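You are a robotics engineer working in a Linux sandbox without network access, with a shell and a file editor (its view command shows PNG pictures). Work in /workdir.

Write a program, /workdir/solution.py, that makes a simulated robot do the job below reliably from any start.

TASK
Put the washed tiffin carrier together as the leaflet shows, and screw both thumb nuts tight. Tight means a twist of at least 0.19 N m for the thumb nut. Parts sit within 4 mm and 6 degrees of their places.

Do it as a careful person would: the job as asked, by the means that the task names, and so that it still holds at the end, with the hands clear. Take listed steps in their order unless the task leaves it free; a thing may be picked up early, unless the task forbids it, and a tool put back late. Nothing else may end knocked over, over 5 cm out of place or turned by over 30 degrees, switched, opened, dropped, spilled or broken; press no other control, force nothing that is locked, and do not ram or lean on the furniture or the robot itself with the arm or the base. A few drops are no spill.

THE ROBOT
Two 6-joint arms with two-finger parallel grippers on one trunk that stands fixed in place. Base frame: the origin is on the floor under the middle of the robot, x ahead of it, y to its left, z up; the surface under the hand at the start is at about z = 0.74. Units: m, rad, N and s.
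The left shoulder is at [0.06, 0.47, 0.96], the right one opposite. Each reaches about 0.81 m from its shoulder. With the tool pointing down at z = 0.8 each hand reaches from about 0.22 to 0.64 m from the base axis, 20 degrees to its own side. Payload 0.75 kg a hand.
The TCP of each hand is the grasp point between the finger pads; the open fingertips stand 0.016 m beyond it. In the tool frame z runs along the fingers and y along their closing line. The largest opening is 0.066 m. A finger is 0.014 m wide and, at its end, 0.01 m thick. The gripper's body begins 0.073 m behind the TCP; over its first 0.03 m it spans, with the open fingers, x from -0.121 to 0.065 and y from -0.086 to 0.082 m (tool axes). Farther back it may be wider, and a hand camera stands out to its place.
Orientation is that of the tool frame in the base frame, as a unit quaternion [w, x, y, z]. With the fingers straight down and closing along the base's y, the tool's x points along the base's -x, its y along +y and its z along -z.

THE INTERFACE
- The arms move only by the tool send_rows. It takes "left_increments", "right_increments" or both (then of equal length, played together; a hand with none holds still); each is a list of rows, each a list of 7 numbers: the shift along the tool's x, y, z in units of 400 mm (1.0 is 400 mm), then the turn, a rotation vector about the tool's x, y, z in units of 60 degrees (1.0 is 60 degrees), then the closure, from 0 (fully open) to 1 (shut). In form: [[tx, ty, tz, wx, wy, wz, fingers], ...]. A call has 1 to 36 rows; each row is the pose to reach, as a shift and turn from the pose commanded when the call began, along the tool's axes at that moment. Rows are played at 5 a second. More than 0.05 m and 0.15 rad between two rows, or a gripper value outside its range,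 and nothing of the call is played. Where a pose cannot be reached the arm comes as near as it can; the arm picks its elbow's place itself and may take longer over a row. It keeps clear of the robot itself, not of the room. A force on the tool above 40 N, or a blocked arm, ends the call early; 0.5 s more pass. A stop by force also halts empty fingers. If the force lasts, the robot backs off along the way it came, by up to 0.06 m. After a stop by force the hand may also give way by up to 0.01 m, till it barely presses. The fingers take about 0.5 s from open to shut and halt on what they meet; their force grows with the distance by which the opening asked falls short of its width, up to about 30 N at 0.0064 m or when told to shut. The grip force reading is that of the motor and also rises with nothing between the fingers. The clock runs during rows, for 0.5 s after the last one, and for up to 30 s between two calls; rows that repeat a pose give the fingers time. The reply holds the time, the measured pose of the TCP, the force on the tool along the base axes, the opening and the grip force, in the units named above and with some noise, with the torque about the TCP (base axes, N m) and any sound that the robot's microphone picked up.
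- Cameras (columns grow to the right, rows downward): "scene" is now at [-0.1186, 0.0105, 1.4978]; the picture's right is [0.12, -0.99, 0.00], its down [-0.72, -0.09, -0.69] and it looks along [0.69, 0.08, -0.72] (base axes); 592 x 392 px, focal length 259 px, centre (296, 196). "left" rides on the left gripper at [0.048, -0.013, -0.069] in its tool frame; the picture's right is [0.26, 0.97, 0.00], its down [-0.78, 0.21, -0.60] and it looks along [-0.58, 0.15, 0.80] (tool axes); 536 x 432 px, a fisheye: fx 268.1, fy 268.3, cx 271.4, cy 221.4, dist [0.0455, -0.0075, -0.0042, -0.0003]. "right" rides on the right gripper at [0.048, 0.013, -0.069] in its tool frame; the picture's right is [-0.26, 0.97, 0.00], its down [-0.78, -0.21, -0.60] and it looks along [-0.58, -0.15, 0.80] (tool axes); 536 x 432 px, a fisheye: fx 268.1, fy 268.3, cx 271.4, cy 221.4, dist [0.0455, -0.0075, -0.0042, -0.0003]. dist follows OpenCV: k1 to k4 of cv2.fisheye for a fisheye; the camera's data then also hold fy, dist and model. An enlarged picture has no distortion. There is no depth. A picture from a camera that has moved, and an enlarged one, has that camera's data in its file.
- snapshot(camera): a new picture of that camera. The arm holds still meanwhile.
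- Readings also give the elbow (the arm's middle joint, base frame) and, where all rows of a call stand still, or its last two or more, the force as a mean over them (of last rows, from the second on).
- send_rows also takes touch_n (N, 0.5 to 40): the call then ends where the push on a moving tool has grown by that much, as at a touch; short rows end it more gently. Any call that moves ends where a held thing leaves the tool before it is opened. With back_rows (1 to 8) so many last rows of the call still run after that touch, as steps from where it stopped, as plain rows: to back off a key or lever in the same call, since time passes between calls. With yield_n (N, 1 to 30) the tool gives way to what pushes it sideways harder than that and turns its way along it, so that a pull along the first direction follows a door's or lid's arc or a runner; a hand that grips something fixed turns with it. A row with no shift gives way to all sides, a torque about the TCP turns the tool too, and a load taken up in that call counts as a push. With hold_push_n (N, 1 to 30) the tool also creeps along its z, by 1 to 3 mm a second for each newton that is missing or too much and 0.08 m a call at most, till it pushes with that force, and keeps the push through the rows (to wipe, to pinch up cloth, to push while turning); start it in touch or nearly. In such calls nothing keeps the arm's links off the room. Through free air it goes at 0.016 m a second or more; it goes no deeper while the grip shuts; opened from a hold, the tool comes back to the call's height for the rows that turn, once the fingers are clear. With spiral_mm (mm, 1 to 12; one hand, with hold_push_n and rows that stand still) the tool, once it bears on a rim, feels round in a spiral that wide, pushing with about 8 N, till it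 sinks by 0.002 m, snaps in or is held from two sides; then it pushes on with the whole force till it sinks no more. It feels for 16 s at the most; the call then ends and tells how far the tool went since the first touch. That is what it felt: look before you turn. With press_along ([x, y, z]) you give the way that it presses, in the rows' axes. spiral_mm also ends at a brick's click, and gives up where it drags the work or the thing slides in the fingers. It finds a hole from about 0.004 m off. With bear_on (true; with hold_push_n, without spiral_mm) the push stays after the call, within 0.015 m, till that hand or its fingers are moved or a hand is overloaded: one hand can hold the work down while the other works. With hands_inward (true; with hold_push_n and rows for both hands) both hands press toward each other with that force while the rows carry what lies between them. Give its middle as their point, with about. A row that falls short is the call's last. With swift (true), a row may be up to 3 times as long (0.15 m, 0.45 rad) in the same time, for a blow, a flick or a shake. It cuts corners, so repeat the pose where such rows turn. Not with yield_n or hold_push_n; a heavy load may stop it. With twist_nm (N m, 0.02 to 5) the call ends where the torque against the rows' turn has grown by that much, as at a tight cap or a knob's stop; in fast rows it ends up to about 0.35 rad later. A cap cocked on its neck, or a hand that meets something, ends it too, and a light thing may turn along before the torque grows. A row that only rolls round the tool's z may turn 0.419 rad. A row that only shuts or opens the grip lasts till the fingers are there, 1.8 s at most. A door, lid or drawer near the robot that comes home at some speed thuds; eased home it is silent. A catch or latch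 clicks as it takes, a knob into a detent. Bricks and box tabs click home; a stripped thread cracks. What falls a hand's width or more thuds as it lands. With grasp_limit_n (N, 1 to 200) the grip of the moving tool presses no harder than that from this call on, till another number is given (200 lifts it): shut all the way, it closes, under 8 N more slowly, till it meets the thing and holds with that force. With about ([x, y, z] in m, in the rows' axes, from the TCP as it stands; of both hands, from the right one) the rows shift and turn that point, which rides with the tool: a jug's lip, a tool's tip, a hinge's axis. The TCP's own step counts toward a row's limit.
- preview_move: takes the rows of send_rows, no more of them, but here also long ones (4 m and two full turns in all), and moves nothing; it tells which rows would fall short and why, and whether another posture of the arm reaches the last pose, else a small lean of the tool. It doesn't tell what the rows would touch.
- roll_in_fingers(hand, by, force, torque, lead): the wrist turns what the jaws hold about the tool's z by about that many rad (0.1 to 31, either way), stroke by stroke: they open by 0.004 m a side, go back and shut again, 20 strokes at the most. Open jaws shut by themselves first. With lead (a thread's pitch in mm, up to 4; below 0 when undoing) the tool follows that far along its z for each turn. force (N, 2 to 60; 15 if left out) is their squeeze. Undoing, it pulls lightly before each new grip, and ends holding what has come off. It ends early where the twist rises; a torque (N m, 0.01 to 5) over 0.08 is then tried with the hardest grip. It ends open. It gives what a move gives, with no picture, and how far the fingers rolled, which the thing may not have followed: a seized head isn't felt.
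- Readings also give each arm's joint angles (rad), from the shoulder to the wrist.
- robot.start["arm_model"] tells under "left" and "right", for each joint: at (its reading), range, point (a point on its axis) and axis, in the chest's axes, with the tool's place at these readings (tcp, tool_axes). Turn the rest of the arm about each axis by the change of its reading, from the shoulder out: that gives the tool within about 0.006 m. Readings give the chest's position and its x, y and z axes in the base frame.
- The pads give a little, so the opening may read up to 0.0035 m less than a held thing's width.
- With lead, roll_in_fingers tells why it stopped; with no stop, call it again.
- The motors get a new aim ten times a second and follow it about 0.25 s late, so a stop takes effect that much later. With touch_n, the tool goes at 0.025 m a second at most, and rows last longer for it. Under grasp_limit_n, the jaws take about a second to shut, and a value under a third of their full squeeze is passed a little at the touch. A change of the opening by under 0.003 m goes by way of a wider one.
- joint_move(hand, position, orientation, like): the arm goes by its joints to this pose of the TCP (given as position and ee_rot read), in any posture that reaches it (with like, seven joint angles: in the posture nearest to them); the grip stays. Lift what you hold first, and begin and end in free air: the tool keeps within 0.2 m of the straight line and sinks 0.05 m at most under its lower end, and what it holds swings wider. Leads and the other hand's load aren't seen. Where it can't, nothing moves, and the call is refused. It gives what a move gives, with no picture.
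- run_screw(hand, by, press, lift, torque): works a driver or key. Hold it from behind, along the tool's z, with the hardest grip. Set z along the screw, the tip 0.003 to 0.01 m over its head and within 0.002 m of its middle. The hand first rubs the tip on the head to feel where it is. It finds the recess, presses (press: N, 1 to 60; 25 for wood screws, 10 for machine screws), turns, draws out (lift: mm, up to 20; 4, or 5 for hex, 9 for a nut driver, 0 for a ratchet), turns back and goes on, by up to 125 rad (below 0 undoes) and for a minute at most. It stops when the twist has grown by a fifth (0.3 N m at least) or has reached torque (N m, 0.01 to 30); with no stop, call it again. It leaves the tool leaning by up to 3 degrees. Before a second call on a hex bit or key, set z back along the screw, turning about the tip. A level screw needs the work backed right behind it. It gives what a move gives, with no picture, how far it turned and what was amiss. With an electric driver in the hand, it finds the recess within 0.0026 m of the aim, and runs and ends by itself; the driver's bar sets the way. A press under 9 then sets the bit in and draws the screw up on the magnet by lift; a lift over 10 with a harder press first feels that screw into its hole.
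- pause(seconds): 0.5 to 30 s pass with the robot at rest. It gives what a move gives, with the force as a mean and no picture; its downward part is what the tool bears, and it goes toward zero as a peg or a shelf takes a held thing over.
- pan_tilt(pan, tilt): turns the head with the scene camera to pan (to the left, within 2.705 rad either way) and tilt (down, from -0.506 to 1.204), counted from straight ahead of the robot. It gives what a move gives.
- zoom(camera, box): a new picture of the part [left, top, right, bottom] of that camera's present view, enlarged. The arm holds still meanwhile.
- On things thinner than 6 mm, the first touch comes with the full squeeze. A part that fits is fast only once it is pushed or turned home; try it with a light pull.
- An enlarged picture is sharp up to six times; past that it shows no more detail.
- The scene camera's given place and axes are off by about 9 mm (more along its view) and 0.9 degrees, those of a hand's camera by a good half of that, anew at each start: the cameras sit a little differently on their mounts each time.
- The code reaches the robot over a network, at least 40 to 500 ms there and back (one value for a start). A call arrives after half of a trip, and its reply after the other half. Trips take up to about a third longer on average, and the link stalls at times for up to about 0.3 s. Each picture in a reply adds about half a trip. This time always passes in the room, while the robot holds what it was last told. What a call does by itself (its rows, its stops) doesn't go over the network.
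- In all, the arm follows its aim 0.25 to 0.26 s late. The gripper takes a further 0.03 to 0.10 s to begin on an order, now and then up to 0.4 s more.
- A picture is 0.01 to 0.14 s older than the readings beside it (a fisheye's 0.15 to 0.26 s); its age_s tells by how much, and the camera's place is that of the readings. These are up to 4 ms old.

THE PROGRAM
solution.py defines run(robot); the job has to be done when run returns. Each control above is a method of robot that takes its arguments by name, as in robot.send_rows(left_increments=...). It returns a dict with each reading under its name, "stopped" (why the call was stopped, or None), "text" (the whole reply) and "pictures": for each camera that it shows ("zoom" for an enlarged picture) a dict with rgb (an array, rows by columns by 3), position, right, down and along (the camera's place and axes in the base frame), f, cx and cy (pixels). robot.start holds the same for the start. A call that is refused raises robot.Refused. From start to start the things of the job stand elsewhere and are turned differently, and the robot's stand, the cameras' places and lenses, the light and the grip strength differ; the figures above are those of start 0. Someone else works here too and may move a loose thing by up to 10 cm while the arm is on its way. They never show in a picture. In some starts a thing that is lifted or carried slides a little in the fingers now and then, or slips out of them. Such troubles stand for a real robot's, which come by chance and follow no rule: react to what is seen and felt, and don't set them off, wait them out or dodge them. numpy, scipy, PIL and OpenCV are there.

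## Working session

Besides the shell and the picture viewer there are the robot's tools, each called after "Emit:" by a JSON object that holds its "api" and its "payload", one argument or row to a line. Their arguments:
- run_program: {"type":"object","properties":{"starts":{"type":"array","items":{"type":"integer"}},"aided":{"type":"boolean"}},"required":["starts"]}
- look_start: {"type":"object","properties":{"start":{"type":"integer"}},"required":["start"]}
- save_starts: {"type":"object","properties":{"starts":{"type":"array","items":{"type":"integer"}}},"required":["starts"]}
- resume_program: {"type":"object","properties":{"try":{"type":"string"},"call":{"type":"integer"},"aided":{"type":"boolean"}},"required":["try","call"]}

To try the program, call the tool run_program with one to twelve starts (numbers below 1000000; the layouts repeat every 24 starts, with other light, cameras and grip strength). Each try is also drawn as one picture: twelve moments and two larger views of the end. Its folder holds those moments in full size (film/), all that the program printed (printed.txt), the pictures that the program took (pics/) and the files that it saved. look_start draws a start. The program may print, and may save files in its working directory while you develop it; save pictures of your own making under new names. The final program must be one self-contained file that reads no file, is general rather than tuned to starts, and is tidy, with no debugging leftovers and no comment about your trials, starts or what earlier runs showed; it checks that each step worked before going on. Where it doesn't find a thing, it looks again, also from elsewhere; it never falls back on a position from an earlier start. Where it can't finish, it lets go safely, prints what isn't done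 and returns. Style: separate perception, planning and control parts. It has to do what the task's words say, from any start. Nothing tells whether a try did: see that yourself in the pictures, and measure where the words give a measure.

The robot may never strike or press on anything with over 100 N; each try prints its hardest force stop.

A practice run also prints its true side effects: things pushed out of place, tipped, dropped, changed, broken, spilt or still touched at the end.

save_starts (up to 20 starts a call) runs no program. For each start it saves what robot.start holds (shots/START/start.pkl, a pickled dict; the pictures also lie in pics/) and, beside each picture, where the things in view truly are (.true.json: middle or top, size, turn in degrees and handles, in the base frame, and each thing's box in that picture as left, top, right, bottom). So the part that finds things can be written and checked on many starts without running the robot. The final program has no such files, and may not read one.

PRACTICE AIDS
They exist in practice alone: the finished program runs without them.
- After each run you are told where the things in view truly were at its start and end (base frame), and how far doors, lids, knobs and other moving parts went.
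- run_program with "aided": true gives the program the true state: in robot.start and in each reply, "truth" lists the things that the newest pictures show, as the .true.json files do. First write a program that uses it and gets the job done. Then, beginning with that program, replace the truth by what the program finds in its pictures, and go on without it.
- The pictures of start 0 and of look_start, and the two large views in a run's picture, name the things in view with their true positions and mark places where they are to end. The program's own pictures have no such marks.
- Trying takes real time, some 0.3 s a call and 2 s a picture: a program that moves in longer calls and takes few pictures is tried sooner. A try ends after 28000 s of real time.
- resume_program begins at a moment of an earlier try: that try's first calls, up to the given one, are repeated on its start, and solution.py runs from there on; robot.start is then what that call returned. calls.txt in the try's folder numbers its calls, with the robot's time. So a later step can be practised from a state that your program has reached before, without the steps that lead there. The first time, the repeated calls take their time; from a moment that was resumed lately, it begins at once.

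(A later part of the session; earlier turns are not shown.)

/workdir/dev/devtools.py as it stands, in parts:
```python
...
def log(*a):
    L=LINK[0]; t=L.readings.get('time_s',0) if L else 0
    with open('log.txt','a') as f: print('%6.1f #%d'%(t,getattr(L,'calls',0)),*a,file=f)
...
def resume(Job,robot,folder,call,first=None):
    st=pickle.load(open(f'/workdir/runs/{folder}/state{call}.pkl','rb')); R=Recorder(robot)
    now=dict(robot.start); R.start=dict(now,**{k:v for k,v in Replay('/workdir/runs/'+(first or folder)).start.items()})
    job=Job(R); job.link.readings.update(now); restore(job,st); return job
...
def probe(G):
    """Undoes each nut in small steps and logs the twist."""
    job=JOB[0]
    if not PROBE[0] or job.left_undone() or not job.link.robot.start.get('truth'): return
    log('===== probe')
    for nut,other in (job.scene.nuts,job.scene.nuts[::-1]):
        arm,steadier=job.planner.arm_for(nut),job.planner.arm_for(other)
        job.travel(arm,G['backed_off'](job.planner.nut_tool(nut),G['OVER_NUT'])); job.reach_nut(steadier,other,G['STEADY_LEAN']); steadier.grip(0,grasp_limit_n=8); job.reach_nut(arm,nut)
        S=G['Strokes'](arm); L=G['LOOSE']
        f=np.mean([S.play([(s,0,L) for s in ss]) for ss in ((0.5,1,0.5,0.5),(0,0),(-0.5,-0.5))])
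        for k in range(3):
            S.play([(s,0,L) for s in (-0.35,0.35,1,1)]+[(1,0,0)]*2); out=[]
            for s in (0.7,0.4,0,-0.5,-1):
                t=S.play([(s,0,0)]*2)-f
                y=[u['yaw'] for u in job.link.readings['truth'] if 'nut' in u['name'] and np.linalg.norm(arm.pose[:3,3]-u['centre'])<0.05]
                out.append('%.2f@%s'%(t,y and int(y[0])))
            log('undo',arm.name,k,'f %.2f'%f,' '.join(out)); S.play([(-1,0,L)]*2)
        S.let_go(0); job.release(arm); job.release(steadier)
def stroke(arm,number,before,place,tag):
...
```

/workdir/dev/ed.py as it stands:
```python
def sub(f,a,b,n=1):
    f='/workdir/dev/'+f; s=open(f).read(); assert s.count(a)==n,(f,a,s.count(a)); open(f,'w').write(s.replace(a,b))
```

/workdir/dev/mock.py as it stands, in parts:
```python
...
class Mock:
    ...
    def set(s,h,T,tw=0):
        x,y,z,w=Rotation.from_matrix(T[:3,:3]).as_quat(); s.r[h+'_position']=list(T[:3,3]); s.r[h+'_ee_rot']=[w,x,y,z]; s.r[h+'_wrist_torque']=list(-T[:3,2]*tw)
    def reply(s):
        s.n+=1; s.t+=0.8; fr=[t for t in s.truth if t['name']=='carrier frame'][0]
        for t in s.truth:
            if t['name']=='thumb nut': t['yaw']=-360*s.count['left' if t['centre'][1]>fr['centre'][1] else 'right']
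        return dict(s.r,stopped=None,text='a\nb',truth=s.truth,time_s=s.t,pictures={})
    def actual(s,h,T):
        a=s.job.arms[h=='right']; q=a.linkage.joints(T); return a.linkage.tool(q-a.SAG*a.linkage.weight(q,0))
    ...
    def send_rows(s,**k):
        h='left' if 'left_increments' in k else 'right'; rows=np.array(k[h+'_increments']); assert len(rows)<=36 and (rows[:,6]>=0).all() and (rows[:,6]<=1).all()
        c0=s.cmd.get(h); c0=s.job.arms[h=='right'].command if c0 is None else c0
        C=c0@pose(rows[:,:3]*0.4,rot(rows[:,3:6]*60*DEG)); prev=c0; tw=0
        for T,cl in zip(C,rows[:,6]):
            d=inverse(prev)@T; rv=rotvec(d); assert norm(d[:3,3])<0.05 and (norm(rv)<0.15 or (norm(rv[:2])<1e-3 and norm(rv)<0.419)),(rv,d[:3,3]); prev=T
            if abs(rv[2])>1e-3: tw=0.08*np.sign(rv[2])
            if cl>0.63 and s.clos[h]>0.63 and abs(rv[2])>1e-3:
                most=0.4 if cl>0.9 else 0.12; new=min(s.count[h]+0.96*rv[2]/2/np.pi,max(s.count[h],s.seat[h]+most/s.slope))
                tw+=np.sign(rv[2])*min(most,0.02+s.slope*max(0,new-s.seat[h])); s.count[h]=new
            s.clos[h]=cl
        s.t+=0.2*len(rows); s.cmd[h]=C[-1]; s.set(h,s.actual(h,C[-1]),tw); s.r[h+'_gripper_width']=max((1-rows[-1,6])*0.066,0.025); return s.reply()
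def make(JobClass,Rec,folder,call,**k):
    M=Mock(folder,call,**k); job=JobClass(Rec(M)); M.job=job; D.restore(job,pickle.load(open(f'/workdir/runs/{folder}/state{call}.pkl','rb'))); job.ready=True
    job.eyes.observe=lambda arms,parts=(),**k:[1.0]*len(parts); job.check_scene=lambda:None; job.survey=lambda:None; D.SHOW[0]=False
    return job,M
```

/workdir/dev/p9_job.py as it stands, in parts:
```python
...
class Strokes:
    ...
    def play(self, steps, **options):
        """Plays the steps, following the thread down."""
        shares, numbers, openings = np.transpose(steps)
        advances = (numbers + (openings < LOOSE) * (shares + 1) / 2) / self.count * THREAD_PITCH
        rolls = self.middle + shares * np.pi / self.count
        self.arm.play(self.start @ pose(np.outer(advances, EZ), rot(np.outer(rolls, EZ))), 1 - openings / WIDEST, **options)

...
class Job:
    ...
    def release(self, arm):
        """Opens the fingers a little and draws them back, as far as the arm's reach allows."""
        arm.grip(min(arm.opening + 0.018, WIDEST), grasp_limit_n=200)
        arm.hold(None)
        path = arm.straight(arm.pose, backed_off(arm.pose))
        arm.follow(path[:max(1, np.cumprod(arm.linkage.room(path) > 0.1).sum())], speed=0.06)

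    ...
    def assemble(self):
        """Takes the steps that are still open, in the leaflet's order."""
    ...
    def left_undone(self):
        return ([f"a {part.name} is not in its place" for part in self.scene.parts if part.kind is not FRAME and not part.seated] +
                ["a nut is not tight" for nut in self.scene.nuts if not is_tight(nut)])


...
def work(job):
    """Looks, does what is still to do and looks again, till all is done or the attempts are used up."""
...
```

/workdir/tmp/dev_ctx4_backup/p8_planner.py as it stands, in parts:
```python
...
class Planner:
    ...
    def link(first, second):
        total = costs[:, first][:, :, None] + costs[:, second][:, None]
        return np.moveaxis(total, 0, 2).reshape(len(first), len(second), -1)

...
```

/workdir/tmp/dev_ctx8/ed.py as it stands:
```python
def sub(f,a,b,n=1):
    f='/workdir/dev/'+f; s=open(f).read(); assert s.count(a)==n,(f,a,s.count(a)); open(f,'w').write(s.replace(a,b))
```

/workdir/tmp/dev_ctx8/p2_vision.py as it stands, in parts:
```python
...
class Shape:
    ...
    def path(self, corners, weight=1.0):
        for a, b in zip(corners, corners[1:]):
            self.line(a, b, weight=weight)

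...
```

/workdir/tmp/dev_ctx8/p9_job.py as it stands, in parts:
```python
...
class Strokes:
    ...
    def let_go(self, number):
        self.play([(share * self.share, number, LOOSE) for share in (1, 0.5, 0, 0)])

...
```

```bash
cd /workdir; cat dev/p8_planner.py
```

```text
from p7_eyes import *  #DEV
from collections import namedtuple
from scipy.sparse.csgraph import dijkstra

# ======================================================================================
# Planning: how to hold each part, where the frame should stand, and which way the arms go.
# ======================================================================================

DOWN = np.diag([-1.0, 1.0, -1.0])       # the fingers straight down
BACK_OFF, LIFT = 0.065, 0.04            # from where the hand comes to a part, and how far it first lifts it
OVER_NUT = 0.04                         # from where it comes to a nut on its rod
STEADY_LEAN = 35 * DEG                  # of the hand that steadies the carrier by one nut
RISKY = 4.0                             # what a pose costs that leaves the arm or the hand hardly any room
Grasps = namedtuple("Grasps", "poses openings costs")
Transfer = namedtuple("Transfer", "arm grasp opening goal seats cost")


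def pinches(contact, closing, leans, opening, cost=0.0, rolls=(0,), beyond=6 * MM, way=-EZ):
    """Grasps that come this way to one spot, which lies beyond the TCP.

    They lean about the closing line and roll about the line across it.
    """
    found = []
    for lean in np.array(leans) * DEG:
        for roll in np.array(rolls) * DEG:
            rolled = rot(cross(way, closing) * roll)
            along = rolled @ rot(closing * lean) @ way
            for sign in (1, -1):
                place = pose(contact - beyond * along, axes_from(sign * rolled @ closing, along))
                found.append((place, opening, cost + 0.8 * min(lean ** 2, 0.7) + roll ** 2))
    return found


@lru_cache(None)
def grasps_for(kind):
    """The tool's poses in the part's frame, without those in which the open hand would touch the part."""
    leans, around = (0, 12, -12, 24, -24, 36, -36, 48, -48, 58, -58), np.arange(0, 180, 15) * DEG
    if kind is TIN:
        sets = [pinches(side * 59 * MM * heading(turn) + mm(0, 0, z), heading(turn), some, 28 * MM, cost + 0.8 * np.cos(turn) ** 2)
                for z, some, cost in ((37, leans[:7], 0), (43, leans[7:9], 0.6))
                for turn in np.arange(30, 151, 15) * DEG for side in (1, -1)]
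    elif kind is LID:
        sets = [pinches(mm(0, 0, 24.5), heading(turn), leans, 46 * MM) for turn in around[::2]]
    elif kind is NUT:
        sets = [pinches(EZ * (NUT_MIDDLE + rise), heading(turn), np.unique(np.outer(some, (1, -1))), 44 * MM, 200 * rise,
                        beyond=NUT_GRIP - NUT_MIDDLE)
                for rise, some in ((0, (0, 15, 30, 45, 56, 67, 90, 120)), (3.5 * MM, (40, 56))) for turn in around[::2]]
    elif kind is HANDLE:
        sets = [pinches(EZ * BAR_Z, EY, leans[:7], 38 * MM, rolls=(0, 15, -15, 30, -30, 45, -45))]
        sets += [pinches(mm(x * end, 4 * side, z), closing, range(-45, 46, 15), 20 * MM, 0.4, beyond=8 * MM, way=-side * EY)
                 for x, z, closing in ((35.3, 25, EX), (35.3, 38, EX), (60, 1.5, EZ)) for end in (1, -1) for side in (1, -1)]
    else:
        sets = [pinches(mm(end * 74.1, 0, 157), EX, leans, 32 * MM) for end in (1, -1)]
    usable = [(place, opening, cost) for place, opening, cost in sum(sets, [])
              if hand_shape(round(opening / MM), 0).distance(apply(inverse(place), kind.shape.skin)) > 1.5 * MM]
    return Grasps(*map(np.array, zip(*usable)))


def backed_off(tool, distance=BACK_OFF):
    return tool @ pose(-EZ * distance)


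def seat_poses(scene, part):
    """The poses, all equally good, in which the part sits in its place."""
    turns = np.arange(0, 360, 180 if part.kind in (TIN, HANDLE) else 15) * DEG
    return scene.frame.pose @ part.seat @ about_z(turns)


def clearing_lift(scene, place):
    """How far a part in this place is lifted before it is carried off; in the frame that is above the rods."""
    below_top = scene.frame.pose[2, 3] + ROD_TOP - place[2, 3]
    return below_top + 14 * MM if scene.over_frame(place) and below_top > -4 * MM else LIFT


def nut_grasp(side, height, lean=0.0):
    """The tool on a nut on its rod, in the frame's axes: its camera toward the handle, its wrist leaning away.

    Leaning fingers hold the nut higher up, or their lower corners would pinch the handle's foot as well.
    """
    along = rot(EY * side * lean) @ -EZ
    contact = np.array([side * ROD_X, 0, height + NUT_GRIP - 6 * MM + 4 * MM * np.sin(lean)])
    return pose(contact - 6 * MM * along, axes_from(side * EY, along))


def parking(arm):
    return pose((0.33, 0.62 * arm.side, 1.03), DOWN)


def lookouts(arm):
    """Poses high over the table, from which the hand's camera sees what the head does not."""
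    return [pose((x, arm.side * y, 1.02), rot(EZ * arm.side * turn * DEG) @ DOWN)
            for x, y, turn in ((0.33, 0.3, -30), (0.36, 0.14, -80), (0.3, 0.12, -140), (0.3, 0.3, -140),
                               (0.4, 0.15, 0), (0.4, 0.3, 70), (0.45, 0.25, -50))]


class Obstacles:
    """Tells how much room things have among the given solids and over the table."""

    def __init__(self, scene, solids):
        self.scene = scene
        self.clouds = [apply(solid.pose, solid.shape.skin) for solid in solids]
        self.boxes = np.array([(cloud.min(0), cloud.max(0)) for cloud in self.clouds])

    def gap(self, things, enough=0.03, table=True):
        least = enough
        for thing in things:
            skin = apply(thing.pose, thing.shape.skin)
            low, high = skin.min(0) - enough, skin.max(0) + enough
            if table and low[2] < TABLE_TOP + BOARD_SIZE[2]:
                least = min(least, self.scene.headroom(skin))
            for k in np.flatnonzero((self.boxes[:, 0] < high).all(1) & (self.boxes[:, 1] > low).all(1)):
                near = self.clouds[k][((self.clouds[k] > low) & (self.clouds[k] < high)).all(1)]
                least = min(least, thing.shape.distance(apply(inverse(thing.pose), near)))
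            if least < 0:
                break
        return least


def reach_costs(arm, tools):
    """What it costs to bring the tool to each pose: more near the arm's limits, and infinite beyond them."""
    room = arm.linkage.room(arm.linkage.joints(tools))
    hopeful = (room > -0.3) & (tools[..., 2, 2] < -0.25)
    room[~hopeful] = -1
    if hopeful.any():
        room[hopeful] = arm.linkage.room(arm.joints_for(tools[hopeful]))
    return np.where(room > 0.04, 4 * np.maximum(0.6 - room, 0) ** 2 + RISKY * (room < 0.12), np.inf)


class Planner:
    def __init__(self, scene, arms):
        self.scene, self.arms = scene, arms
        self.failed = []        # arms and grasps with which the part now at hand did not get to its place

    def other(self, arm):
        return self.arms[arm is self.arms[0]]

    def arm_for(self, nut):
        """The arm on whose side the nut's rod stands."""
        return self.arms[int(nut.seat[0, 3] * self.scene.frame.pose[1, 0] < 0)]

    def nut_tool(self, nut, lean=0.0):
        return self.scene.frame.pose @ nut_grasp(np.sign(nut.seat[0, 3]), nut.seat[2, 3], lean)

    def gaps(self, arm, enough):
        """A function that tells how much room the arm and its load have in a posture."""
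        obstacles = Obstacles(self.scene, self.scene.solids(arm.held) + self.other(arm).solids())

        def gap(q):
            things = arm.solids(q)
            load = [Node(things[0].pose @ arm.in_hand, arm.held.shape)] if arm.held else []
            return min(obstacles.gap(things + load, enough), arm.trunk_room(q) + 5 * MM)
        return gap

    def route(self, arm, goal):
        """Postures that lead from the present one to the goal posture, clear of everything."""
        for margin in (0.02, 0.008):
            if arm.linkage.room(goal) > 0 and (path := self._route(arm, goal, margin)) is not None:
                return path
        raise Trouble(f"there is no clear way for the {arm.name} arm")

    def _route(self, arm, goal, margin):
        start, gap = arm.joints, self.gaps(arm, margin)
        stops = [start, goal]
        for q in (start, goal, (start + goal) / 2):
            tool = arm.linkage.tool(q)
            inward = -heading(q[0])
            stops += [arm.linkage.joints(shifted(tool, EZ * up + inward * back))
                      for up in (0.04, 0.08, 0.13, 0.19, 0.26) for back in (0, 0.05, 0.12)]
        stops = np.array(stops[:2] + [q for q in stops[2:] if arm.linkage.room(q) > 0.08 and gap(q) > 0.95 * margin])
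        tools = arm.linkage.tool(stops)
        lengths = (np.linalg.norm(tools[:, None, :3, 3] - tools[:, :3, 3], axis=-1) +
                   0.08 * np.abs(stops[:, None] - stops).max(-1) + 0.02)
        end_gaps, cleared = np.array([gap(start), gap(goal)]), set()

        def is_clear(a, b):
            shares = np.linspace(0, 1, int(lengths[a, b] / 0.012) + 2)[1:-1]
            for share in np.random.default_rng(0).permutation(shares):
                q = stops[a] + share * (stops[b] - stops[a])
                from_ends = np.linalg.norm(arm.linkage.tool(q)[:3, 3] - tools[:2, :3, 3], axis=1)
                if gap(q) < min(0.95 * margin, *(end_gaps - 2 * MM + 0.12 * from_ends)):
                    return False
            return True

        while True:
            distance, previous = dijkstra(lengths, indices=0, return_predecessors=True)
            if np.isinf(distance[1]) or end_gaps[1] < 0:
                return None
            chain = [1]
            while chain[0]:
                chain.insert(0, previous[chain[0]])
            for leg in set(zip(chain, chain[1:])) - cleared:
                if not is_clear(*leg):
                    lengths[leg] = lengths[leg[::-1]] = np.inf
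                    break
                cleared.add(leg)
            else:
                return stops[chain[1:]]

    def watching_pose(self, arm, targets):
        """A pose on the idle hand's own side from which its camera sees the targets, which lie near the rods' tops."""
        middle, poses, eyes, costs = targets.mean(0), [], [], []
        for bearing, rise, distance, dip in grid(np.arange(20, 161, 10) * DEG, np.array([10, 20, 30]) * DEG, (0.23, 0.27, 0.31),
                                                 np.array([40, 50, 60, 70]) * DEG, 0, 0)[:, :4]:
            outward = heading(arm.side * bearing)
            eyes.append(middle + distance * (outward * np.cos(rise) + EZ * np.sin(rise)))
            rotation = axes_from(cross(outward, EZ), -EZ * np.cos(dip) - outward * np.sin(dip))
            poses.append(pose(eyes[-1] - rotation @ arm.mount[:3, 3], rotation))
            off_axis = np.arccos(unit(rotation @ (-0.25, 0, 1)) @ unit(middle - eyes[-1]))
            costs.append(8 * off_axis ** 2 + 3 * distance + rise + 0.6 * abs(outward @ self.scene.frame.pose[:3, 0]))
        screens = self.scene.solids(self.scene.frame, *self.scene.nuts, self.other(arm).held) + self.other(arm).solids()
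        probes = (targets[:, None] + 8 * MM * np.r_[np.eye(3)[:2], -np.eye(3)[:2]]).reshape(-1, 3)
        costs = costs + reach_costs(arm, np.array(poses))
        for k in np.flatnonzero(np.isfinite(costs)):
            costs[k] += 3 * hidden_by(screens, eyes[k], probes).mean()
        obstacles = Obstacles(self.scene, self.scene.solids() + self.other(arm).solids())
        for k in np.argsort(costs)[:np.isfinite(costs).sum()]:
            if obstacles.gap(arm.solids(arm.joints_for(poses[k])), 0.05) > 0.045:
                print('   watch', k, costs[k].round(2), (eyes[k] - middle).round(2))  #DEV
                return poses[k]
        raise Trouble(f"the {arm.name} hand finds no place to watch from")

    def viewpoint(self, nut):
        """The arm, and the pose for its tool, to have a close look at a loose nut."""
        grasps, obstacles = grasps_for(NUT), Obstacles(self.scene, self.scene.solids())
        tools = backed_off(pose(nut.pose[:3, 3]) @ grasps.poses, BACK_OFF + 0.02)
        costs = np.array([reach_costs(arm, tools) + grasps.costs for arm in self.arms])
        for k in np.argsort(costs, None)[:np.isfinite(costs).sum()]:
            arm, tool = self.arms[k // len(tools)], tools[k % len(tools)]
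            if obstacles.gap(arm.solids(arm.joints_for(tool))) > 0.02 and not self._screened(arm, tool, nut):
                return arm, tool
        raise Trouble("no hand can get near the nut")

    def stopovers(self, part, solids=None):
        """Poses in which the part can be put down, with room for a hand round it: for either arm and for both."""
        spots = spots_between((0.2, -0.4), (0.56, 0.4), 0.02)
        margins = self.scene.board_margin(spots)
        beside = np.minimum(-margins, self.scene.table_margin(spots)) > part.shape.radius + 0.01
        spots = spots[(margins > min(part.shape.radius + 0.005, 0.045)) | beside]
        spots[:, 2] = self.scene.level(spots)
        cloud = np.concatenate([apply(solid.pose, solid.shape.skin[::3]) for solid in solids or self.scene.solids(part)])
        keep_off = min(part.shape.radius, 0.065) + np.clip(cloud[:, 2] - TABLE_TOP - 0.04, 0, 0.06)
        room = np.array([(np.linalg.norm(cloud[:, :2] - spot[:2], axis=1) - keep_off).min() for spot in spots])
        reaches = [np.linalg.norm(spots[:, :2] - arm.linkage.shoulder[:2], axis=1) for arm in self.arms]
        chosen = np.zeros((0, 3))
        for reach in [np.max(reaches, 0), *reaches] * 3:
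            free = (room > -0.015) & (np.linalg.norm(spots[:, None] - chosen, axis=-1) > 0.06).all(1)
            if free.any():
                chosen = np.r_[chosen, spots[free][[np.argmin((np.maximum(reach - 0.48, 0) - np.minimum(room, 0.05))[free])]]]
        return shifted(part.kind.stances(30 * DEG, True), chosen[:, None]).reshape(-1, 4, 4)

    def seating_cost(self, part):
        transfer = self.try_transfer(part, seat_poses(self.scene, part), seats=True, most_stops=0)
        return transfer.cost if transfer else np.inf

    def share_rods(self):
        """Gives the loose nuts the free rods to which they are most easily brought."""
        nuts, rods = self.scene.nuts, pose([(side * ROD_X, 0, THREAD_START) for side in (1, -1)])

        def cost(nut, rod):
            if nut.seated or nut.pose is None:
                return 100 * (nut.seated and nut.seat[0, 3] != rod[0, 3])
            nut.seat = rod
            return min(self.seating_cost(nut), 4 + tilt_of(nut.pose) + norm((self.scene.frame.pose @ rod - nut.pose)[:2, 3]))

        for nut, rod in zip(nuts, min(rods, rods[::-1], key=lambda order: sum(map(cost, nuts, order)))):
            if not nut.seated:
                nut.seat = rod

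    def waiting_places(self, part, station):
        """Where the part had better wait, if it would be hard to get at beside a stack on that station."""
        scene, present = self.scene, [Node(solid.pose, solid.shape) for solid in self.scene.solids(part)]
        with scene.foreseen(station, part):
            if (as_it_lies := self.seating_cost(part)) < 1.1:
                return []
            places, costs = self.stopovers(part, present + scene.solids(part)), []
            places, alike = places[places[:, 2, 2] > 0.9], 12 if part.kind.round else 1
            for part.pose in places[::alike]:
                costs += [self.seating_cost(part)] * alike
        places = places[np.less(costs, min(as_it_lies - 0.5, min(costs, default=0) + 0.3))]
        transfer = len(places) and self.try_transfer(part, places)
        return places if transfer and transfer.cost < as_it_lies else []

    def try_transfer(self, *arguments, **options):
        try:
            return self.transfer(*arguments, **options)
        except Trouble:
            return None

    def transfer(self, part, goals, seats=False, most_stops=2):
        """The first transfer on the cheapest way of the part to any of the goals, directly or by way of the table.

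        A part that is in a hand begins its way as it is held. Grasps that have failed on it are shunned.
        """
        grasps, holders = grasps_for(part.kind), [arm for arm in self.arms if arm.held is part]
        for arm in holders:
            held = (inverse(arm.in_hand), arm.opening + 0.018, 0.0)
            grasps = Grasps(*(np.concatenate([[one], others]) for one, others in zip(held, grasps)))
        obstacles = Obstacles(self.scene, self.scene.solids(part))
        places = np.concatenate([[part.pose], goals, self.stopovers(part) if most_stops else goals[:0]])
        lifts = np.array([clearing_lift(self.scene, place) if part.kind is not FRAME else LIFT for place in places])
        tools, ends = places[:, None] @ grasps.poses, slice(1, 1 + len(goals))
        for arm in holders:
            tools[:, 0] = self.off_the_table(arm, tools[:, 0])
        costs = np.full((2,) + tools.shape[:2], np.inf)
        costs[:, :ends.stop] = self._hold_costs(tools[:ends.stop], lifts[:ends.stop]) + grasps.costs / 2
        tested, found = np.zeros(costs.shape, bool), []
        if seats and part.kind is NUT:
            costs[:, ends] += 0.3 * np.linalg.norm(rotvec(tools[ends] @ inverse(self.nut_tool(part))), axis=-1)
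        for arm, grasp in self.failed:
            costs[self.arms.index(arm), 0] += 0.7 * (np.abs(grasps.poses - grasp).max((1, 2)) < 0.3)
        for arm in holders:
            hold = self.arms.index(arm), 0, 0
            costs[:, 0], costs[hold], tested[hold] = np.inf, 0.0, True
        for stops in range(most_stops + 1):
            if stops == 1:
                lying = 0.3 * (places[ends.stop:, 2:3, 2] < 0.9)
                costs[:, ends.stop:] = self._hold_costs(tools[ends.stop:], lifts[ends.stop:]) + grasps.costs / 2 + lying
            for _ in range(600 if found else 3000):
                legs = cheapest_legs(costs, len(goals), stops)
                holds = [(arm, place, grasp) for arm, grasp, *both in legs for place in both]
                doubtful = [hold for hold in holds if not tested[hold]]
                if not doubtful:
                    break
                arm, place, grasp = doubtful[0]
                alike = np.abs(tools[..., :3, :] - tools[place, grasp, :3]).max((2, 3)) < 1e-6
                alike &= ~tested[arm] & np.isfinite(costs[arm])
                tested[arm] |= alike
                costs[arm, alike] += self._crowding(self.arms[arm], obstacles, Node(places[place], part.shape), tools[place, grasp],
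                                                    grasps.openings[grasp], lifts[place], place > len(goals) * seats)
            if legs and not doubtful:
                arm, grasp, _, place = legs[0]
                print('   plan', part.name, legs, [round(float(costs[hold]), 2) for hold in holds], tested.sum())  #DEV
                found.append(Transfer(self.arms[arm], grasps.poses[grasp], grasps.openings[grasp], places[place],
                                      seats and not stops, sum(costs[hold] for hold in holds)))
                if max(costs[hold] for hold in holds) < RISKY:
                    break
        if not found:
            raise Trouble(f"no hand can bring the {part.name} to its place")
        return min(found, key=lambda transfer: transfer.cost)

    def off_the_table(self, arm, tools):
        """The poses, raised a little where the fingers would touch the table as they let go."""
        corners = np.swapaxes(tools[..., :3, :3] @ arm.hand(arm.opening + 0.018).corners.T + tools[..., :3, 3:], -1, -2)
        return shifted(tools, EZ * np.clip(1.5 * MM - self.scene.headroom(corners), 0, 8 * MM)[..., None])

    def _hold_costs(self, tools, lifts):
        """By arm, place and grasp, as far as reach and the table allow."""
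        lowest = (tools[..., 2, :3] @ hand_shape(40, 0).corners.T).min(-1) + tools[..., 2, 3]
        usable = lowest > self.scene.level(tools[..., :3, 3], -0.02) + 0.8 * MM
        raised = shifted(tools, lifts[:, None, None] * EZ)
        costs = np.full((2,) + usable.shape, np.inf)
        for table, arm in zip(costs, self.arms):
            table[usable] = np.max([reach_costs(arm, poses[usable]) for poses in (tools, raised, backed_off(tools))], 0)
        return costs + 0.8 * (1 + tools[..., 2, 2])

    def _crowding(self, arm, obstacles, thing, tool, opening, lift, is_stopover):
        """What it costs that the hand comes near other things as it takes the thing there or leaves it."""
        tools = [backed_off(tool, share * BACK_OFF) for share in (0, 0.3, 0.6, 1)]
        tools += [shifted(tool, EZ * lift * share) for share in (0.25, 0.5, 0.75, 1)]
        if self.scene.headroom(apply(tool, arm.hand(opening).skin)) < 0.8 * MM:
            return np.inf
        postures = arm.joints_for(np.array(tools))
        gap = min(obstacles.gap(arm.solids(postures, opening), 0.015, table=False), arm.trunk_room(postures, opening))
        if is_stopover:
            coming_down = [Node(shifted(thing.pose, EZ * lift * share), thing.shape) for share in (0, 0.5, 1)]
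            gap = min(gap, obstacles.gap(coming_down, 0.015, table=False) - 5 * MM)
        if gap < MM:
            return np.inf
        return (0.015 - gap) * 60 + RISKY * (gap < 3 * MM) + 2 * self._screened(arm, backed_off(tool), thing)

    def _screened(self, arm, tool, thing):
        """The share of a thing that the trunk hides from the camera of a hand in this pose."""
        eye = (tool @ arm.mount)[:3, 3] - EX * 8 * MM
        return hidden_by([self.scene.trunk], eye, apply(thing.pose, thing.shape.skin[::20])).mean()

    def stations(self):
        """Poses for the frame, the best first, in which each arm can work at the rod on its side."""
        frame = self.scene.frame
        steps = grid(span(0.2, 0.008), span(0.3, 0.0125), 0, 0, 0, span(90 * DEG, 10 * DEG))
        places = nudged(upright(*frame.pose[:2, 3], TABLE_TOP + BOARD_SIZE[2], yaw_of(frame.pose)), steps)
        margins = np.min([self.scene.board_margin(places[:, :3] @ (x, 0, 0, 1)) for x in (ROD_X, -ROD_X)], 0)
        usable = (margins > 0.025) & (np.abs(places[:, 1, 0]) > np.cos(25 * DEG)) & (np.abs(places[:, 1, 3]) < 0.15)
        steps, places, margins = steps[usable], places[usable], margins[usable]
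        costs = (steps.any(1) * 0.5 + 1.5 * np.linalg.norm(steps[:, :2], axis=1) + 0.2 * np.abs(steps[:, 5]) +
                 1.5 * places[:, 0, 0] ** 2 + 10 * np.maximum(0.33 - places[:, 0, 3], 0) + 25 * np.maximum(0.07 - margins, 0))
        for arm in self.arms:
            facing = np.where(places[:, 1:2, :1] * arm.side > 0, places, places @ upright(0, 0, 0, np.pi))
            tools = [backed_off(nut_grasp(1, THREAD_START, lean), OVER_NUT) for lean in (0, STEADY_LEAN)]
            reach = reach_costs(arm, facing[:, None] @ tools).max(1)
            costs += reach + 5 * np.maximum(reach - 0.4, 0)
        for part in self.scene.parts:
            if part is not frame and part.pose is not None:
                crowding = 12 * (0.16 - np.linalg.norm(places[:, :2, 3] - part.pose[:2, 3], axis=1))
                costs += crowding.clip(0, 0.3 if part.kind is NUT else None)
        obstacles = Obstacles(self.scene, self.scene.solids(frame, *self.scene.nuts))
        for k in np.argsort(costs)[:np.isfinite(costs).sum()]:
            if not steps[k].any() or obstacles.gap([Node(places[k], frame.shape)], table=False) > 0.012:
                print('   station', places[k][:2, 3].round(3), steps[k].round(3), costs[k].round(2))  #DEV
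                yield places[k]


def cheapest_legs(costs, goals, stopovers):
    """Legs (arm, grasp, from, to) from place 0 to one of the next goals places, through so many of the rest."""
    number = np.arange(costs.shape[1])
    totals, stages = np.where(number == 0, 0.0, np.inf), []
    for allowed in [number > goals] * stopovers + [(number > 0) & (number <= goals)]:
        taken = costs + totals[:, None]
        brought = costs + taken.min(1, keepdims=True)
        totals = np.where(allowed, brought.min((0, 2)), np.inf)
        stages.append((taken, brought))
    legs, place = [], int(totals.argmin())
    for taken, brought in reversed(stages) if np.isfinite(totals[place]) else ():
        arm, grasp = divmod(int(brought[:, place].argmin()), costs.shape[2])
        end, place = place, int(taken[arm, :, grasp].argmin())
        legs.insert(0, (arm, grasp, place, end))
    return legs
```

```bash
cd /workdir/dev; python - <<'EOF'
from ed import sub
sub('devtools.py',"""        f=np.mean([S.play([(s,0,L) for s in ss]) for ss in ((0.5,1,0.5,0.5),(0,0),(-0.5,-0.5))])
        for k in range(3):
            S.play([(s,0,L) for s in (-0.35,0.35,1,1)]+[(1,0,0)]*2); out=[]
            for s in (0.7,0.4,0,-0.5,-1):
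                t=S.play([(s,0,0)]*2)-f
""","""        tw=lambda steps:S.play(steps) or arm.twist
        f=np.mean([tw([(s,0,L) for s in ss]) for ss in ((0.5,1,0.5,0.5),(0,0),(-0.5,-0.5))])
        for k in range(2):
            S.play([(s,0,L) for s in (-0.35,0.35,1,1)]+[(1,0,0)]*2); out=[]
            for s in (0.7,0.4,0,-0.5,-1):
                t=tw([(s,0,0)]*2)-f
""")
sub('devtools.py',"S.let_go(0); job.release(arm)","S.play([(s,0,L) for s in (-0.5,0,0)]); job.release(arm)")
EOF
cat > /workdir/solution.py <<'EOF'
import sys,os; os.environ['OMP_NUM_THREADS']=os.environ['OPENBLAS_NUM_THREADS']='1'; sys.path.insert(0,'/workdir/dev')
import p9_job,p8_planner,p7_eyes,p6_scene,p2_vision
from p9_job import *
for m in (p8_planner,p7_eyes,p6_scene,p2_vision): m.print=lambda *a,**k:None
def run(robot):
    job=DEV.resume(Job,robot,'035_start81',410); job.ready=True
    try: job.assemble()
    except Trouble as t: print('Trouble',t); DEV.log('TROUBLE',t); work(job)
    job.link.robot.start['truth']=[1]
    DEV.probe(vars(p9_job))
EOF
cat turns.py | head -40; ls ../runs/035_start81 | head -30; sed -n 405,412p ../runs/035_start81/calls.txt; cat tp.sh; cat t_plan.py
```

```text
import sys,numpy as np, devtools as D
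for run in sys.argv[1:]:
    T=D.tape('/workdir/runs/'+run); st={}
    for i,(n,a,r) in enumerate(T):
        tr=r.get('truth') or []
        fr=[t for t in tr if t['name']=='carrier frame']
        if not fr: continue
        fr=fr[0]
        for t in tr:
            if t['name']=='thumb nut' and 0.92<t['centre'][2]<0.9345 and np.hypot(*(np.array(t['centre'][:2])-fr['centre'][:2]))<0.08:
                side='L' if t['centre'][1]>fr['centre'][1] else 'R'; yaw=t['yaw']-fr['yaw']
                s=st.setdefault(side,dict(yaw=yaw,total=0,marks=[],z=None))
                d=-((yaw-s['yaw']+330)%360-330); s['total']+=d; s['yaw']=yaw
                z=(round(t['centre'][2]*1000)+round(t['foot_top_z'][0]*1000)+8.5)/2
                if z!=s['z']: s['marks'].append((i,z-900,round(s['total']/360,2))); s['z']=z
    for k,s in st.items(): print(run,k,'total %.2f'%(s['total']/360),' '.join('%d:%.2f@%.2f'%m for m in s['marks'] if m[1]<28.3)[:230])
calls.txt
film
film.png
log.txt
ov
pics
printed.txt
solution.py
state115.pkl
state147.pkl
state179.pkl
state211.pkl
state312.pkl
state410.pkl
state504.pkl
state52.pkl
state563.pkl
state598.pkl
state649.pkl
state83.pkl
states.pkl
tape.pkl
405 1086.8 s zoom
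406 1096.4 s send_rows
407 1102.0 s send_rows
408 1102.5 s zoom
409 1103.1 s zoom
410 1104.0 s zoom
411 1111.0 s send_rows
412 1112.4 s send_rows
#!/bin/bash
# tp.sh layouts... : runs t_plan on two cores
export OMP_NUM_THREADS=1 OPENBLAS_NUM_THREADS=1; cd /workdir/dev
printf '%s\n' "$@" | xargs -P 2 -I{} sh -c 'timeout 400 python3 t_plan.py {} 2>&1 | tail -14'
import sys,time,io,contextlib; from fake import *; from p9_job import *; from dbg import *
NAMES={'carrier frame':FRAME,'food tin':TIN,'tin lid':LID,'carrying handle':HANDLE,'thumb nut':NUT}
def truth_scene(s,S):
    R=Fake(s)
    T=list(R.D['truth']); T+=[t for t in R.truth if all(norm(np.subtract(t['centre'],u['centre']))>0.01 for u in T)]
    for t in T:
        c=np.array(t['centre'],float); yaw=t.get('yaw',0)*DEG
        if 'board' in t['name']: S.board.pose=upright(c[0],c[1],0.75,wrap(yaw,np.pi/2))
        if 'leaflet' in t['name']: S.leaflet.pose=upright(c[0],c[1],0.74,wrap(yaw,np.pi/2))
        k=NAMES.get(t['name'])
        if k is None: continue
        p=[p for p in S.parts if p.kind is k and p.pose is None][0]; Rm=rot(EZ*yaw)
        if t['tilt']>5: Rm=rot(EY*np.pi/2)@rot(EZ*np.pi/2) if k is HANDLE else rot(-EY*t['tilt']*DEG)@rot(-EZ*np.pi/2)
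        p.pose=pose(c-Rm[:,2]*t['size'][2]/2,Rm)
    if S.leaflet.pose is None: S.leaflet.pose=upright(0.78,S.board.pose[1,3],0.74)
    S.set_order(S.tins)
class Kin(Fake):
    def __init__(s,n): super().__init__(n); s.job=None; s.rows=0
    def joint_move(s,**k): return {'stopped':None}
def play(self,commands,closures=None,**o):
    L=self.link; L.robot.rows+=len(commands); c=commands[-1]; q=self.linkage.joints(c); t=self.linkage.tool(q-self.SAG*self.linkage.weight(q,self.error.load))
    assert self.linkage.room(self.linkage.joints(commands)).min()>-0.05,'out of range'
    x,y,z,w=Rotation.from_matrix(t[:3,:3]).as_quat(); L.readings[self.name+'_position']=t[:3,3]; L.readings[self.name+'_ee_rot']=[w,x,y,z]; self.command=c
    if closures is not None: self.closure=closures[-1]
    w=(1-self.closure)*WIDEST; L.readings[self.name+'_gripper_width']=w if w>0.001 else W[0]
    L.readings[self.name+'_wrist_torque']=[0,0,0.5*(w<0.001)]
    if self.held: self.held.pose=self.pose@self.in_hand
W=[0.005]; p_tilt=lambda n:n.kind is not NUT or tilt_of(n.pose)>0.1
Arm.play=play; Eyes.observe=lambda s,arms,focus=(),head=False:[1.0]*len(focus); DEV.checkpoint=lambda j:0; DEV.log=lambda *a:0
def examine(s,arm,part):
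    W[0]={NUT:0.0245,LID:0.0225,HANDLE:0.01}.get(part.kind,0.005); return True
Eyes.examine=examine
def see(s,arms,nut): s.scene.follow_frame()
Job.see_stack=see
_take=Job.approach
def take(s,part,plan):
    t=_take(s,part,plan); TAKES.append('%s%s:%.1f'%(part.name[0].upper() if not t.seats else part.name[0],t.arm.name[0],t.cost)); return t
Job.approach=take; TAKES=[]
if __name__=='__main__':
  for s in map(int,sys.argv[1:]):
    R=Kin(s%24); job=Job(R); S=job.scene; truth_scene(s%24,S); t=time.time()
    if s>=24:
        g=np.random.default_rng(s); N=upright(*g.normal(0,[0.009,0.005,0,0.8*DEG]))
        for n in [S.board,S.leaflet,S.trunk]+S.parts: n.pose=N@n.pose
        S.trunk.pose=shifted(S.trunk.pose,EX*g.normal(0.003,0.003))
        for n in S.parts: n.pose=shifted(n.pose,g.normal(0,[0.001,0.001,0.0005*(p_tilt(n))]))
        for a in job.arms: a.error.weights=g.normal(size=len(a.error.weights))*0.8; a.error.weights[9:15]=np.r_[N[:3,3],0,0,yaw_of(N)]/a.error.DEVIATIONS[9:15]
    for a in job.arms: a.fix_command(); a.follow(a.joints_for(parking(a)[None]))
    buf=io.StringIO(); res='ok'
    with contextlib.redirect_stdout(buf):
        try: job.assemble(); job.withdraw()
        except Trouble as e: res='FAIL %s (%d undone)'%(e,len(job.left_undone()))
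    if res!='ok':
        from st import why
        p=[p for p in S.sequence() if not p.seated][0]; why(job,p,p.pose); print('stopovers',job.planner.stopovers(p)[::len(p.kind.stances(30*DEG,True)),:2,3].round(2).tolist())
    out=buf.getvalue(); open(f'/workdir/tmp/plan{s}.txt','w').write(out); import re
    P=[(l.split()[1][0],len(re.findall(r'\(\d, ',l)),max(map(float,re.findall(r'float64\(([\d.]+)',l)))) for l in out.split('\n') if l.startswith('   take')]
    print(s,res,'%ds rows %d'%(time.time()-t,R.rows),S.frame.pose[:2,3].round(2),round(wrap(yaw_of(S.frame.pose)-np.pi/2,np.pi)/DEG),' '.join(TAKES),flush=True); TAKES.clear()
```

Emit:
{"api": "resume_program", "payload": {
  "try": "035_start81",
  "call": 410,
  "aided": true
}}

```text
start 81: the program crashed; ended at 2563 s after 544 calls; force stops 0; side effects: tiffin handle on the floor; picture: runs/037_start81/film.png
truly, at the start (base frame, m): carrier frame middle [0.438, -0.133, 0.841], turned 4.0 degrees; food tin middle [0.559, -0.411, 0.777], turned 41.0 degrees; food tin middle [0.35, 0.13, 0.777], turned -126.0 degrees; food tin middle [0.535, 0.043, 0.777], turned -83.0 degrees; tin lid middle [0.342, -0.426, 0.766], turned -68.0 degrees; carrying handle middle [0.577, -0.176, 0.786], turned -85.0 degrees; thumb nut middle [0.32, -0.264, 0.758], turned -137.0 degrees; thumb nut middle [0.313, -0.196, 0.758], turned 138.0 degrees; brown draining board middle [0.452, -0.18, 0.745], turned -88.0 degrees
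truly, at the end (base frame, m): carrier frame middle [0.347, -0.025, 0.841], turned 96.0 degrees; food tin middle [0.343, -0.027, 0.784], turned 91.0 degrees; food tin middle [0.348, -0.025, 0.837], turned -83.0 degrees; food tin middle [0.347, -0.023, 0.89], turned -84.0 degrees; tin lid middle [0.344, -0.028, 0.927], turned -79.0 degrees; carrying handle middle [0.342, -0.267, 0.012], turned -131.0 degrees; thumb nut middle [0.34, 0.049, 0.928], turned -1.0 degrees; thumb nut middle [0.383, -0.149, 0.758], turned -99.0 degrees; brown draining board middle [0.452, -0.18, 0.745], turned -88.0 degrees; steamer pot middle [0.372, 0.834, 0.827], turned -123.0 degrees
l last):
  File "solution.py", line 7, in run
    try: job.assemble()
         ~~~~~~~~~~~~^^
  File "/workdir/dev/p9_job.py", line 436, in assemble
    self.run_down(part, CLOSE if all(nut.seated for nut in scene.nuts) else CLEAR)
    ~~~~~~~~~~~~~^^^^^^^^^^^^^^^^^^^^^^^^^^^^^^^^^^^^^^^^^^^^^^^^^^^^^^^^^^^^^^^^^
  File "/workdir/dev/p9_job.py", line 391, in run_down
    self.reach_nut(arm, nut, watchers=[watcher])
    ~~~~~~~~~~~~~~^^^^^^^^^^^^^^^^^^^^^^^^^^^^^^
  File "/workdir/dev/p9_job.py", line 370, in reach_nut
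    self.see_stack([arm, *watchers], nut)
    ~~~~~~~~~~~~~~^^^^^^^^^^^^^^^^^^^^^^^
  File "/workdir/dev/p9_job.py", line 362, in see_stack
    raise Trouble("the carrier or its nut is not where it was")
p5_arm.Trouble: the carrier or its nut is not where it was

During handling of the above exception, another exception occurred:

Traceback (most recent call last):
  File "/workdir/dev/p9_job.py", line 464, in work
    job.assemble()
    ~~~~~~~~~~~~^^
  File "/workdir/dev/p9_job.py", line 434, in assemble
    self.bring(part, lambda: seat_poses(scene, part), seats=True)
    ~~~~~~~~~~^^^^^^^^^^^^^^^^^^^^^^^^^^^^^^^^^^^^^^^^^^^^^^^^^^^
  File "/workdir/dev/p9_job.py", line 252, in bring
    self.take(part, lambda: self.planner.transfer(part, goals(), seats))
    ~~~~~~~~~^^^^^^^^^^^^^^^^^^^^^^^^^^^^^^^^^^^^^^^^^^^^^^^^^^^^^^^^^^^
  File "/workdir/dev/p9_job.py", line 282, in take
    transfer = self.approach(part, plan)
  File "/workdir/dev/p9_job.py", line 270, in approach
    raise Trouble(f"the {part.name} is not where it was")
p5_arm.Trouble: the handle is not where it was

During handling of the above exception, another exception occurred:

Traceback (most recent call last):
  File "solution.py", line 8, in run
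    except Trouble as t: print('Trouble',t); DEV.log('TROUBLE',t); work(job)
                                                                   ~~~~^^^^^
  File "/workdir/dev/p9_job.py", line 467, in work
    DEV.log('TROUBLE', trouble); DEV.troubled()  #DEV
                                 ~~~~~~~~~~~~^^
  File "/workdir/dev/devtools.py", line 18, in troubled
    if TROUBLES[0]>=TROUBLES[1]: raise End('too many troubles')
                                 ^^^^^^^^^^^^^^^^^^^^^^^^^^^^^^
devtools.End: too many troubles
```

```bash
cd /workdir; head -40 runs/037_start81/log.txt | cut -c1-200; cat runs/037_start81/printed.txt | head -20
```

```text
1104.8 #417    picture 1
1104.8 #417    picture 2
1104.8 #417    picture 3
1104.8 #417    picture 4
1104.8 #417 obs left surprise   -1.0    0.6   -1.3 |  0.05  -0.20  -0.11 fit 0.42 of 502 [0.39 0.24]
1104.8 #417 obs right surprise   -0.5   -1.5    0.1 |  0.07  -0.11   0.03 fit 0.58 of 1547 [0.39 0.24]
1104.8 #417 stack [0.39 0.24] nut z 169.5
1104.8 #417    truth thumb nut [0.34, 0.049, 0.928] -1.0 0 [0.919, 0.936]
1104.8 #417    truth carrier frame [0.347, -0.025, 0.841] 96.0 0 [0.75, 0.931]
1104.8 #417 TROUBLE the carrier or its nut is not where it was
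1122.2 #422    picture 5
1122.2 #422 stack at [ 0.362 -0.016  0.753] 0.19
1122.2 #423    picture 6
1122.2 #423 stack at [ 0.24  -0.026  0.745] 0.57
1122.2 #423 TROUBLE the frame was not found with its handle on it
1122.2 #426    picture 7
1122.2 #426 stack at [ 0.351 -0.017  0.753] 0.64
1122.2 #427    picture 8
1122.2 #427 on frame handle (0.22529776437390733, 496) (array([0.00091683, 0.00281632, 0.00391865]), 0.05849273930563443)
1122.2 #428    picture 9
1122.2 #429    picture 10
1122.2 #430    picture 11
1122.2 #431    picture 12
1122.2 #432    picture 13
1122.2 #433    picture 14
1122.2 #433    picture 15
1143.6 #435    picture 16
1143.6 #435 obs left surprise   -0.6    0.4   -0.9 | -0.06  -0.17  -0.04 fit 0.80 of 621 []
1157.5 #439    picture 17
1157.5 #439 obs right surprise   -0.3   -0.1    0.4 | -0.00  -0.08   0.06 fit 0.76 of 872 []
1157.5 #441    picture 18
1157.5 #442    picture 19
1157.5 #443    picture 20
1157.5 #444    picture 21
1157.5 #445    picture 22
1157.5 #446    picture 23
1178.3 #449    picture 24
1178.3 #449 obs left surprise   -0.3    0.3   -0.2 | -0.08  -0.10  -0.03 fit 0.74 of 963 []
1178.3 #451    picture 25
1178.3 #452    picture 26
Trouble the carrier or its nut is not where it was
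Trouble: the frame was not found with its handle on it
Trouble: the handle is not where it was
Trouble: the handle is not where it was
Trouble: the handle is not where it was
Trouble: the handle is not where it was
Trouble: the handle is not where it was
Trouble: the handle is not where it was
Traceback (most recent call last):
  File "solution.py", line 7, in run
    try: job.assemble()
         ~~~~~~~~~~~~^^
  File "/workdir/dev/p9_job.py", line 436, in assemble
    self.run_down(part, CLOSE if all(nut.seated for nut in scene.nuts) else CLEAR)
    ~~~~~~~~~~~~~^^^^^^^^^^^^^^^^^^^^^^^^^^^^^^^^^^^^^^^^^^^^^^^^^^^^^^^^^^^^^^^^^
  File "/workdir/dev/p9_job.py", line 391, in run_down
    self.reach_nut(arm, nut, watchers=[watcher])
    ~~~~~~~~~~~~~~^^^^^^^^^^^^^^^^^^^^^^^^^^^^^^
  File "/workdir/dev/p9_job.py", line 370, in reach_nut
    self.see_stack([arm, *watchers], nut)
```

View /workdir/runs/037_start81/film.png

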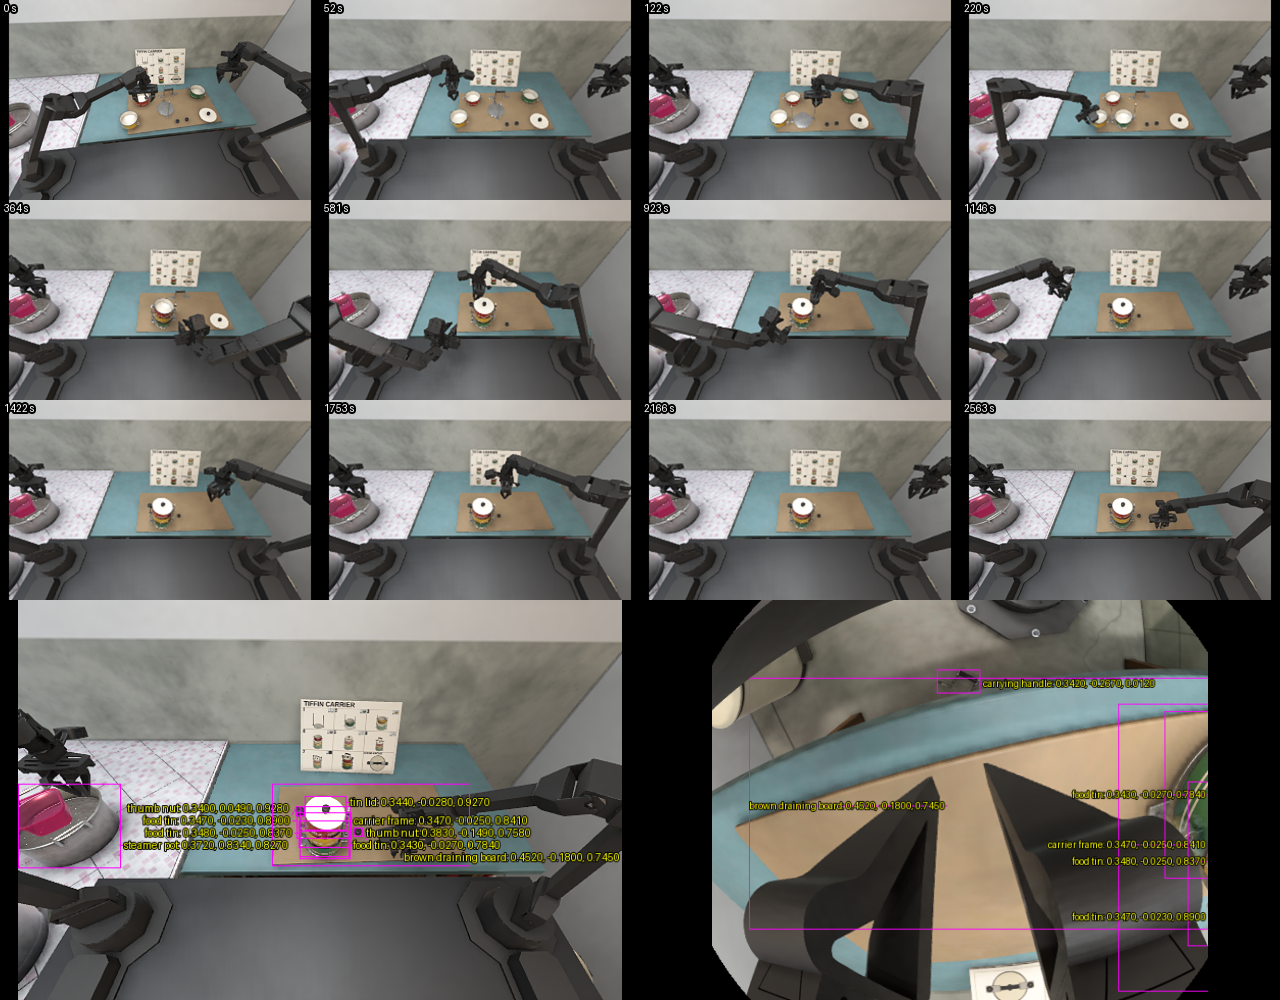

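```bash
cd /workdir/dev; python - <<'EOF'
from ed import sub
sub('mock.py',"""            s.clos[h]=cl
        s.t+=""","""            s.clos[h]=cl
            if 'twist_nm' in k and tw>0.08+k['twist_nm']:
                s.cmd[h]=T; s.set(h,s.actual(h,T),tw); return dict(s.reply(),stopped='the torque grew by the amount asked; the commanded pose is now the measured one')
        s.t+=""")
EOF
mkdir -p /workdir/tmp/mock; cd /workdir/tmp/mock; rm -f log.txt; cat > t2.py <<'EOF'
import sys; sys.path.insert(0,'/workdir/dev')
import mock,p9_job,p8_planner
from p9_job import *
p8_planner.print=lambda *a,**k:None
DEV.checkpoint=lambda j:0
job,M=mock.make(Job,DEV.Recorder,'035_start81',410,count=(5.52,5.52),seat=(6.05,6.05))
work(job); print(job.left_undone(),M.count,M.n,M.t)
DEV.probe(vars(p9_job))
EOF
time python t2.py; grep -E "stroke|undo|TROUB|=====" log.txt | cut -c1-150
```

```text
[] {'left': np.float64(6.154285714285709), 'right': np.float64(6.154285714285709)} 86 207.00000000000045
  60.6 #426 ===== tighten
  84.6 #436 stroke left 0 STOP grew  rolled 26 twist 0.36 aside 0.0 w 25.0 other 25.0 yaw [np.float64(-2209.371428571427)]
  97.0 #443 ===== tighten
 117.2 #453 stroke right 0 STOP grew  rolled 26 twist 0.36 aside 0.0 w 25.0 other 25.0 yaw [np.float64(-2209.371428571427)]
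 129.6 #460 ===== tighten
 150.0 #470 stroke left 0 STOP grew  rolled 6 twist 0.41 aside 0.1 w 25.0 other 25.0 yaw [np.float64(-2215.542857142855)]
 163.0 #477 ===== tighten
 183.2 #487 stroke right 0 STOP grew  rolled 6 twist 0.41 aside 0.1 w 25.0 other 25.0 yaw [np.float64(-2215.542857142855)]
 207.0 #496 ===== probe
 241.4 #513 undo left 0 f -0.08 -0.27@-2208 -0.21@-2200 -0.13@-2190 -0.02@-2178 -0.02@-2166
 250.6 #520 undo left 1 f -0.08 -0.02@-2158 -0.02@-2151 -0.02@-2141 -0.02@-2129 -0.02@-2116
 291.2 #543 undo right 0 f -0.08 -0.27@-2208 -0.21@-2200 -0.13@-2190 -0.02@-2178 -0.02@-2166
 300.4 #550 undo right 1 f -0.08 -0.02@-2158 -0.02@-2151 -0.02@-2141 -0.02@-2129 -0.02@-2116
real	0m5.718s
user	0m4.609s
sys	0m0.340s
```

```bash
cd /workdir; cat > dev/sol_dev.py <<'EOF'
import sys,os; os.environ['OMP_NUM_THREADS']=os.environ['OPENBLAS_NUM_THREADS']='1'; sys.path.insert(0,'/workdir/dev')
import p8_planner,p7_eyes,p6_scene,p2_vision
from p9_job import *
for m in (p8_planner,p7_eyes,p6_scene,p2_vision): m.print=lambda *a,**k:DEV.log(*a)
EOF
cp dev/sol_dev.py solution.py; grep -n "print(" dev/p[1-8]*.py | cut -c1-140; df -h /workdir | tail -1; du -sh runs; free -m
```

```text
dev/p6_scene.py:253:    print('   likely', kind.name, [(round(f, 2), round(tilt_of(p) / DEG)) for f, p in fits])  #DEV
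dev/p6_scene.py:307:    print('votes', votes[best], votes[second])  #DEV
dev/p7_eyes.py:92:                print(f'  {kind.name} sweep 0.00 fit {fit:.2f}', found.pose[:3, 3].round(3), round(tilt_of(found.pose) / D
dev/p8_planner.py:218:                print('   watch', k, costs[k].round(2), (eyes[k] - middle).round(2))  #DEV
dev/p8_planner.py:332:                print('   plan', part.name, legs, [round(float(costs[hold]), 2) for hold in holds], tested.sum())  #DE
dev/p8_planner.py:398:                print('   station', places[k][:2, 3].round(3), steps[k].round(3), costs[k].round(2))  #DEV
/dev/vda        252G   18G   65G  22% /
16G	runs
               total        used        free      shared  buff/cache   available
Mem:            3987         392        3240          13         610        3594
Swap:              0           0           0
```

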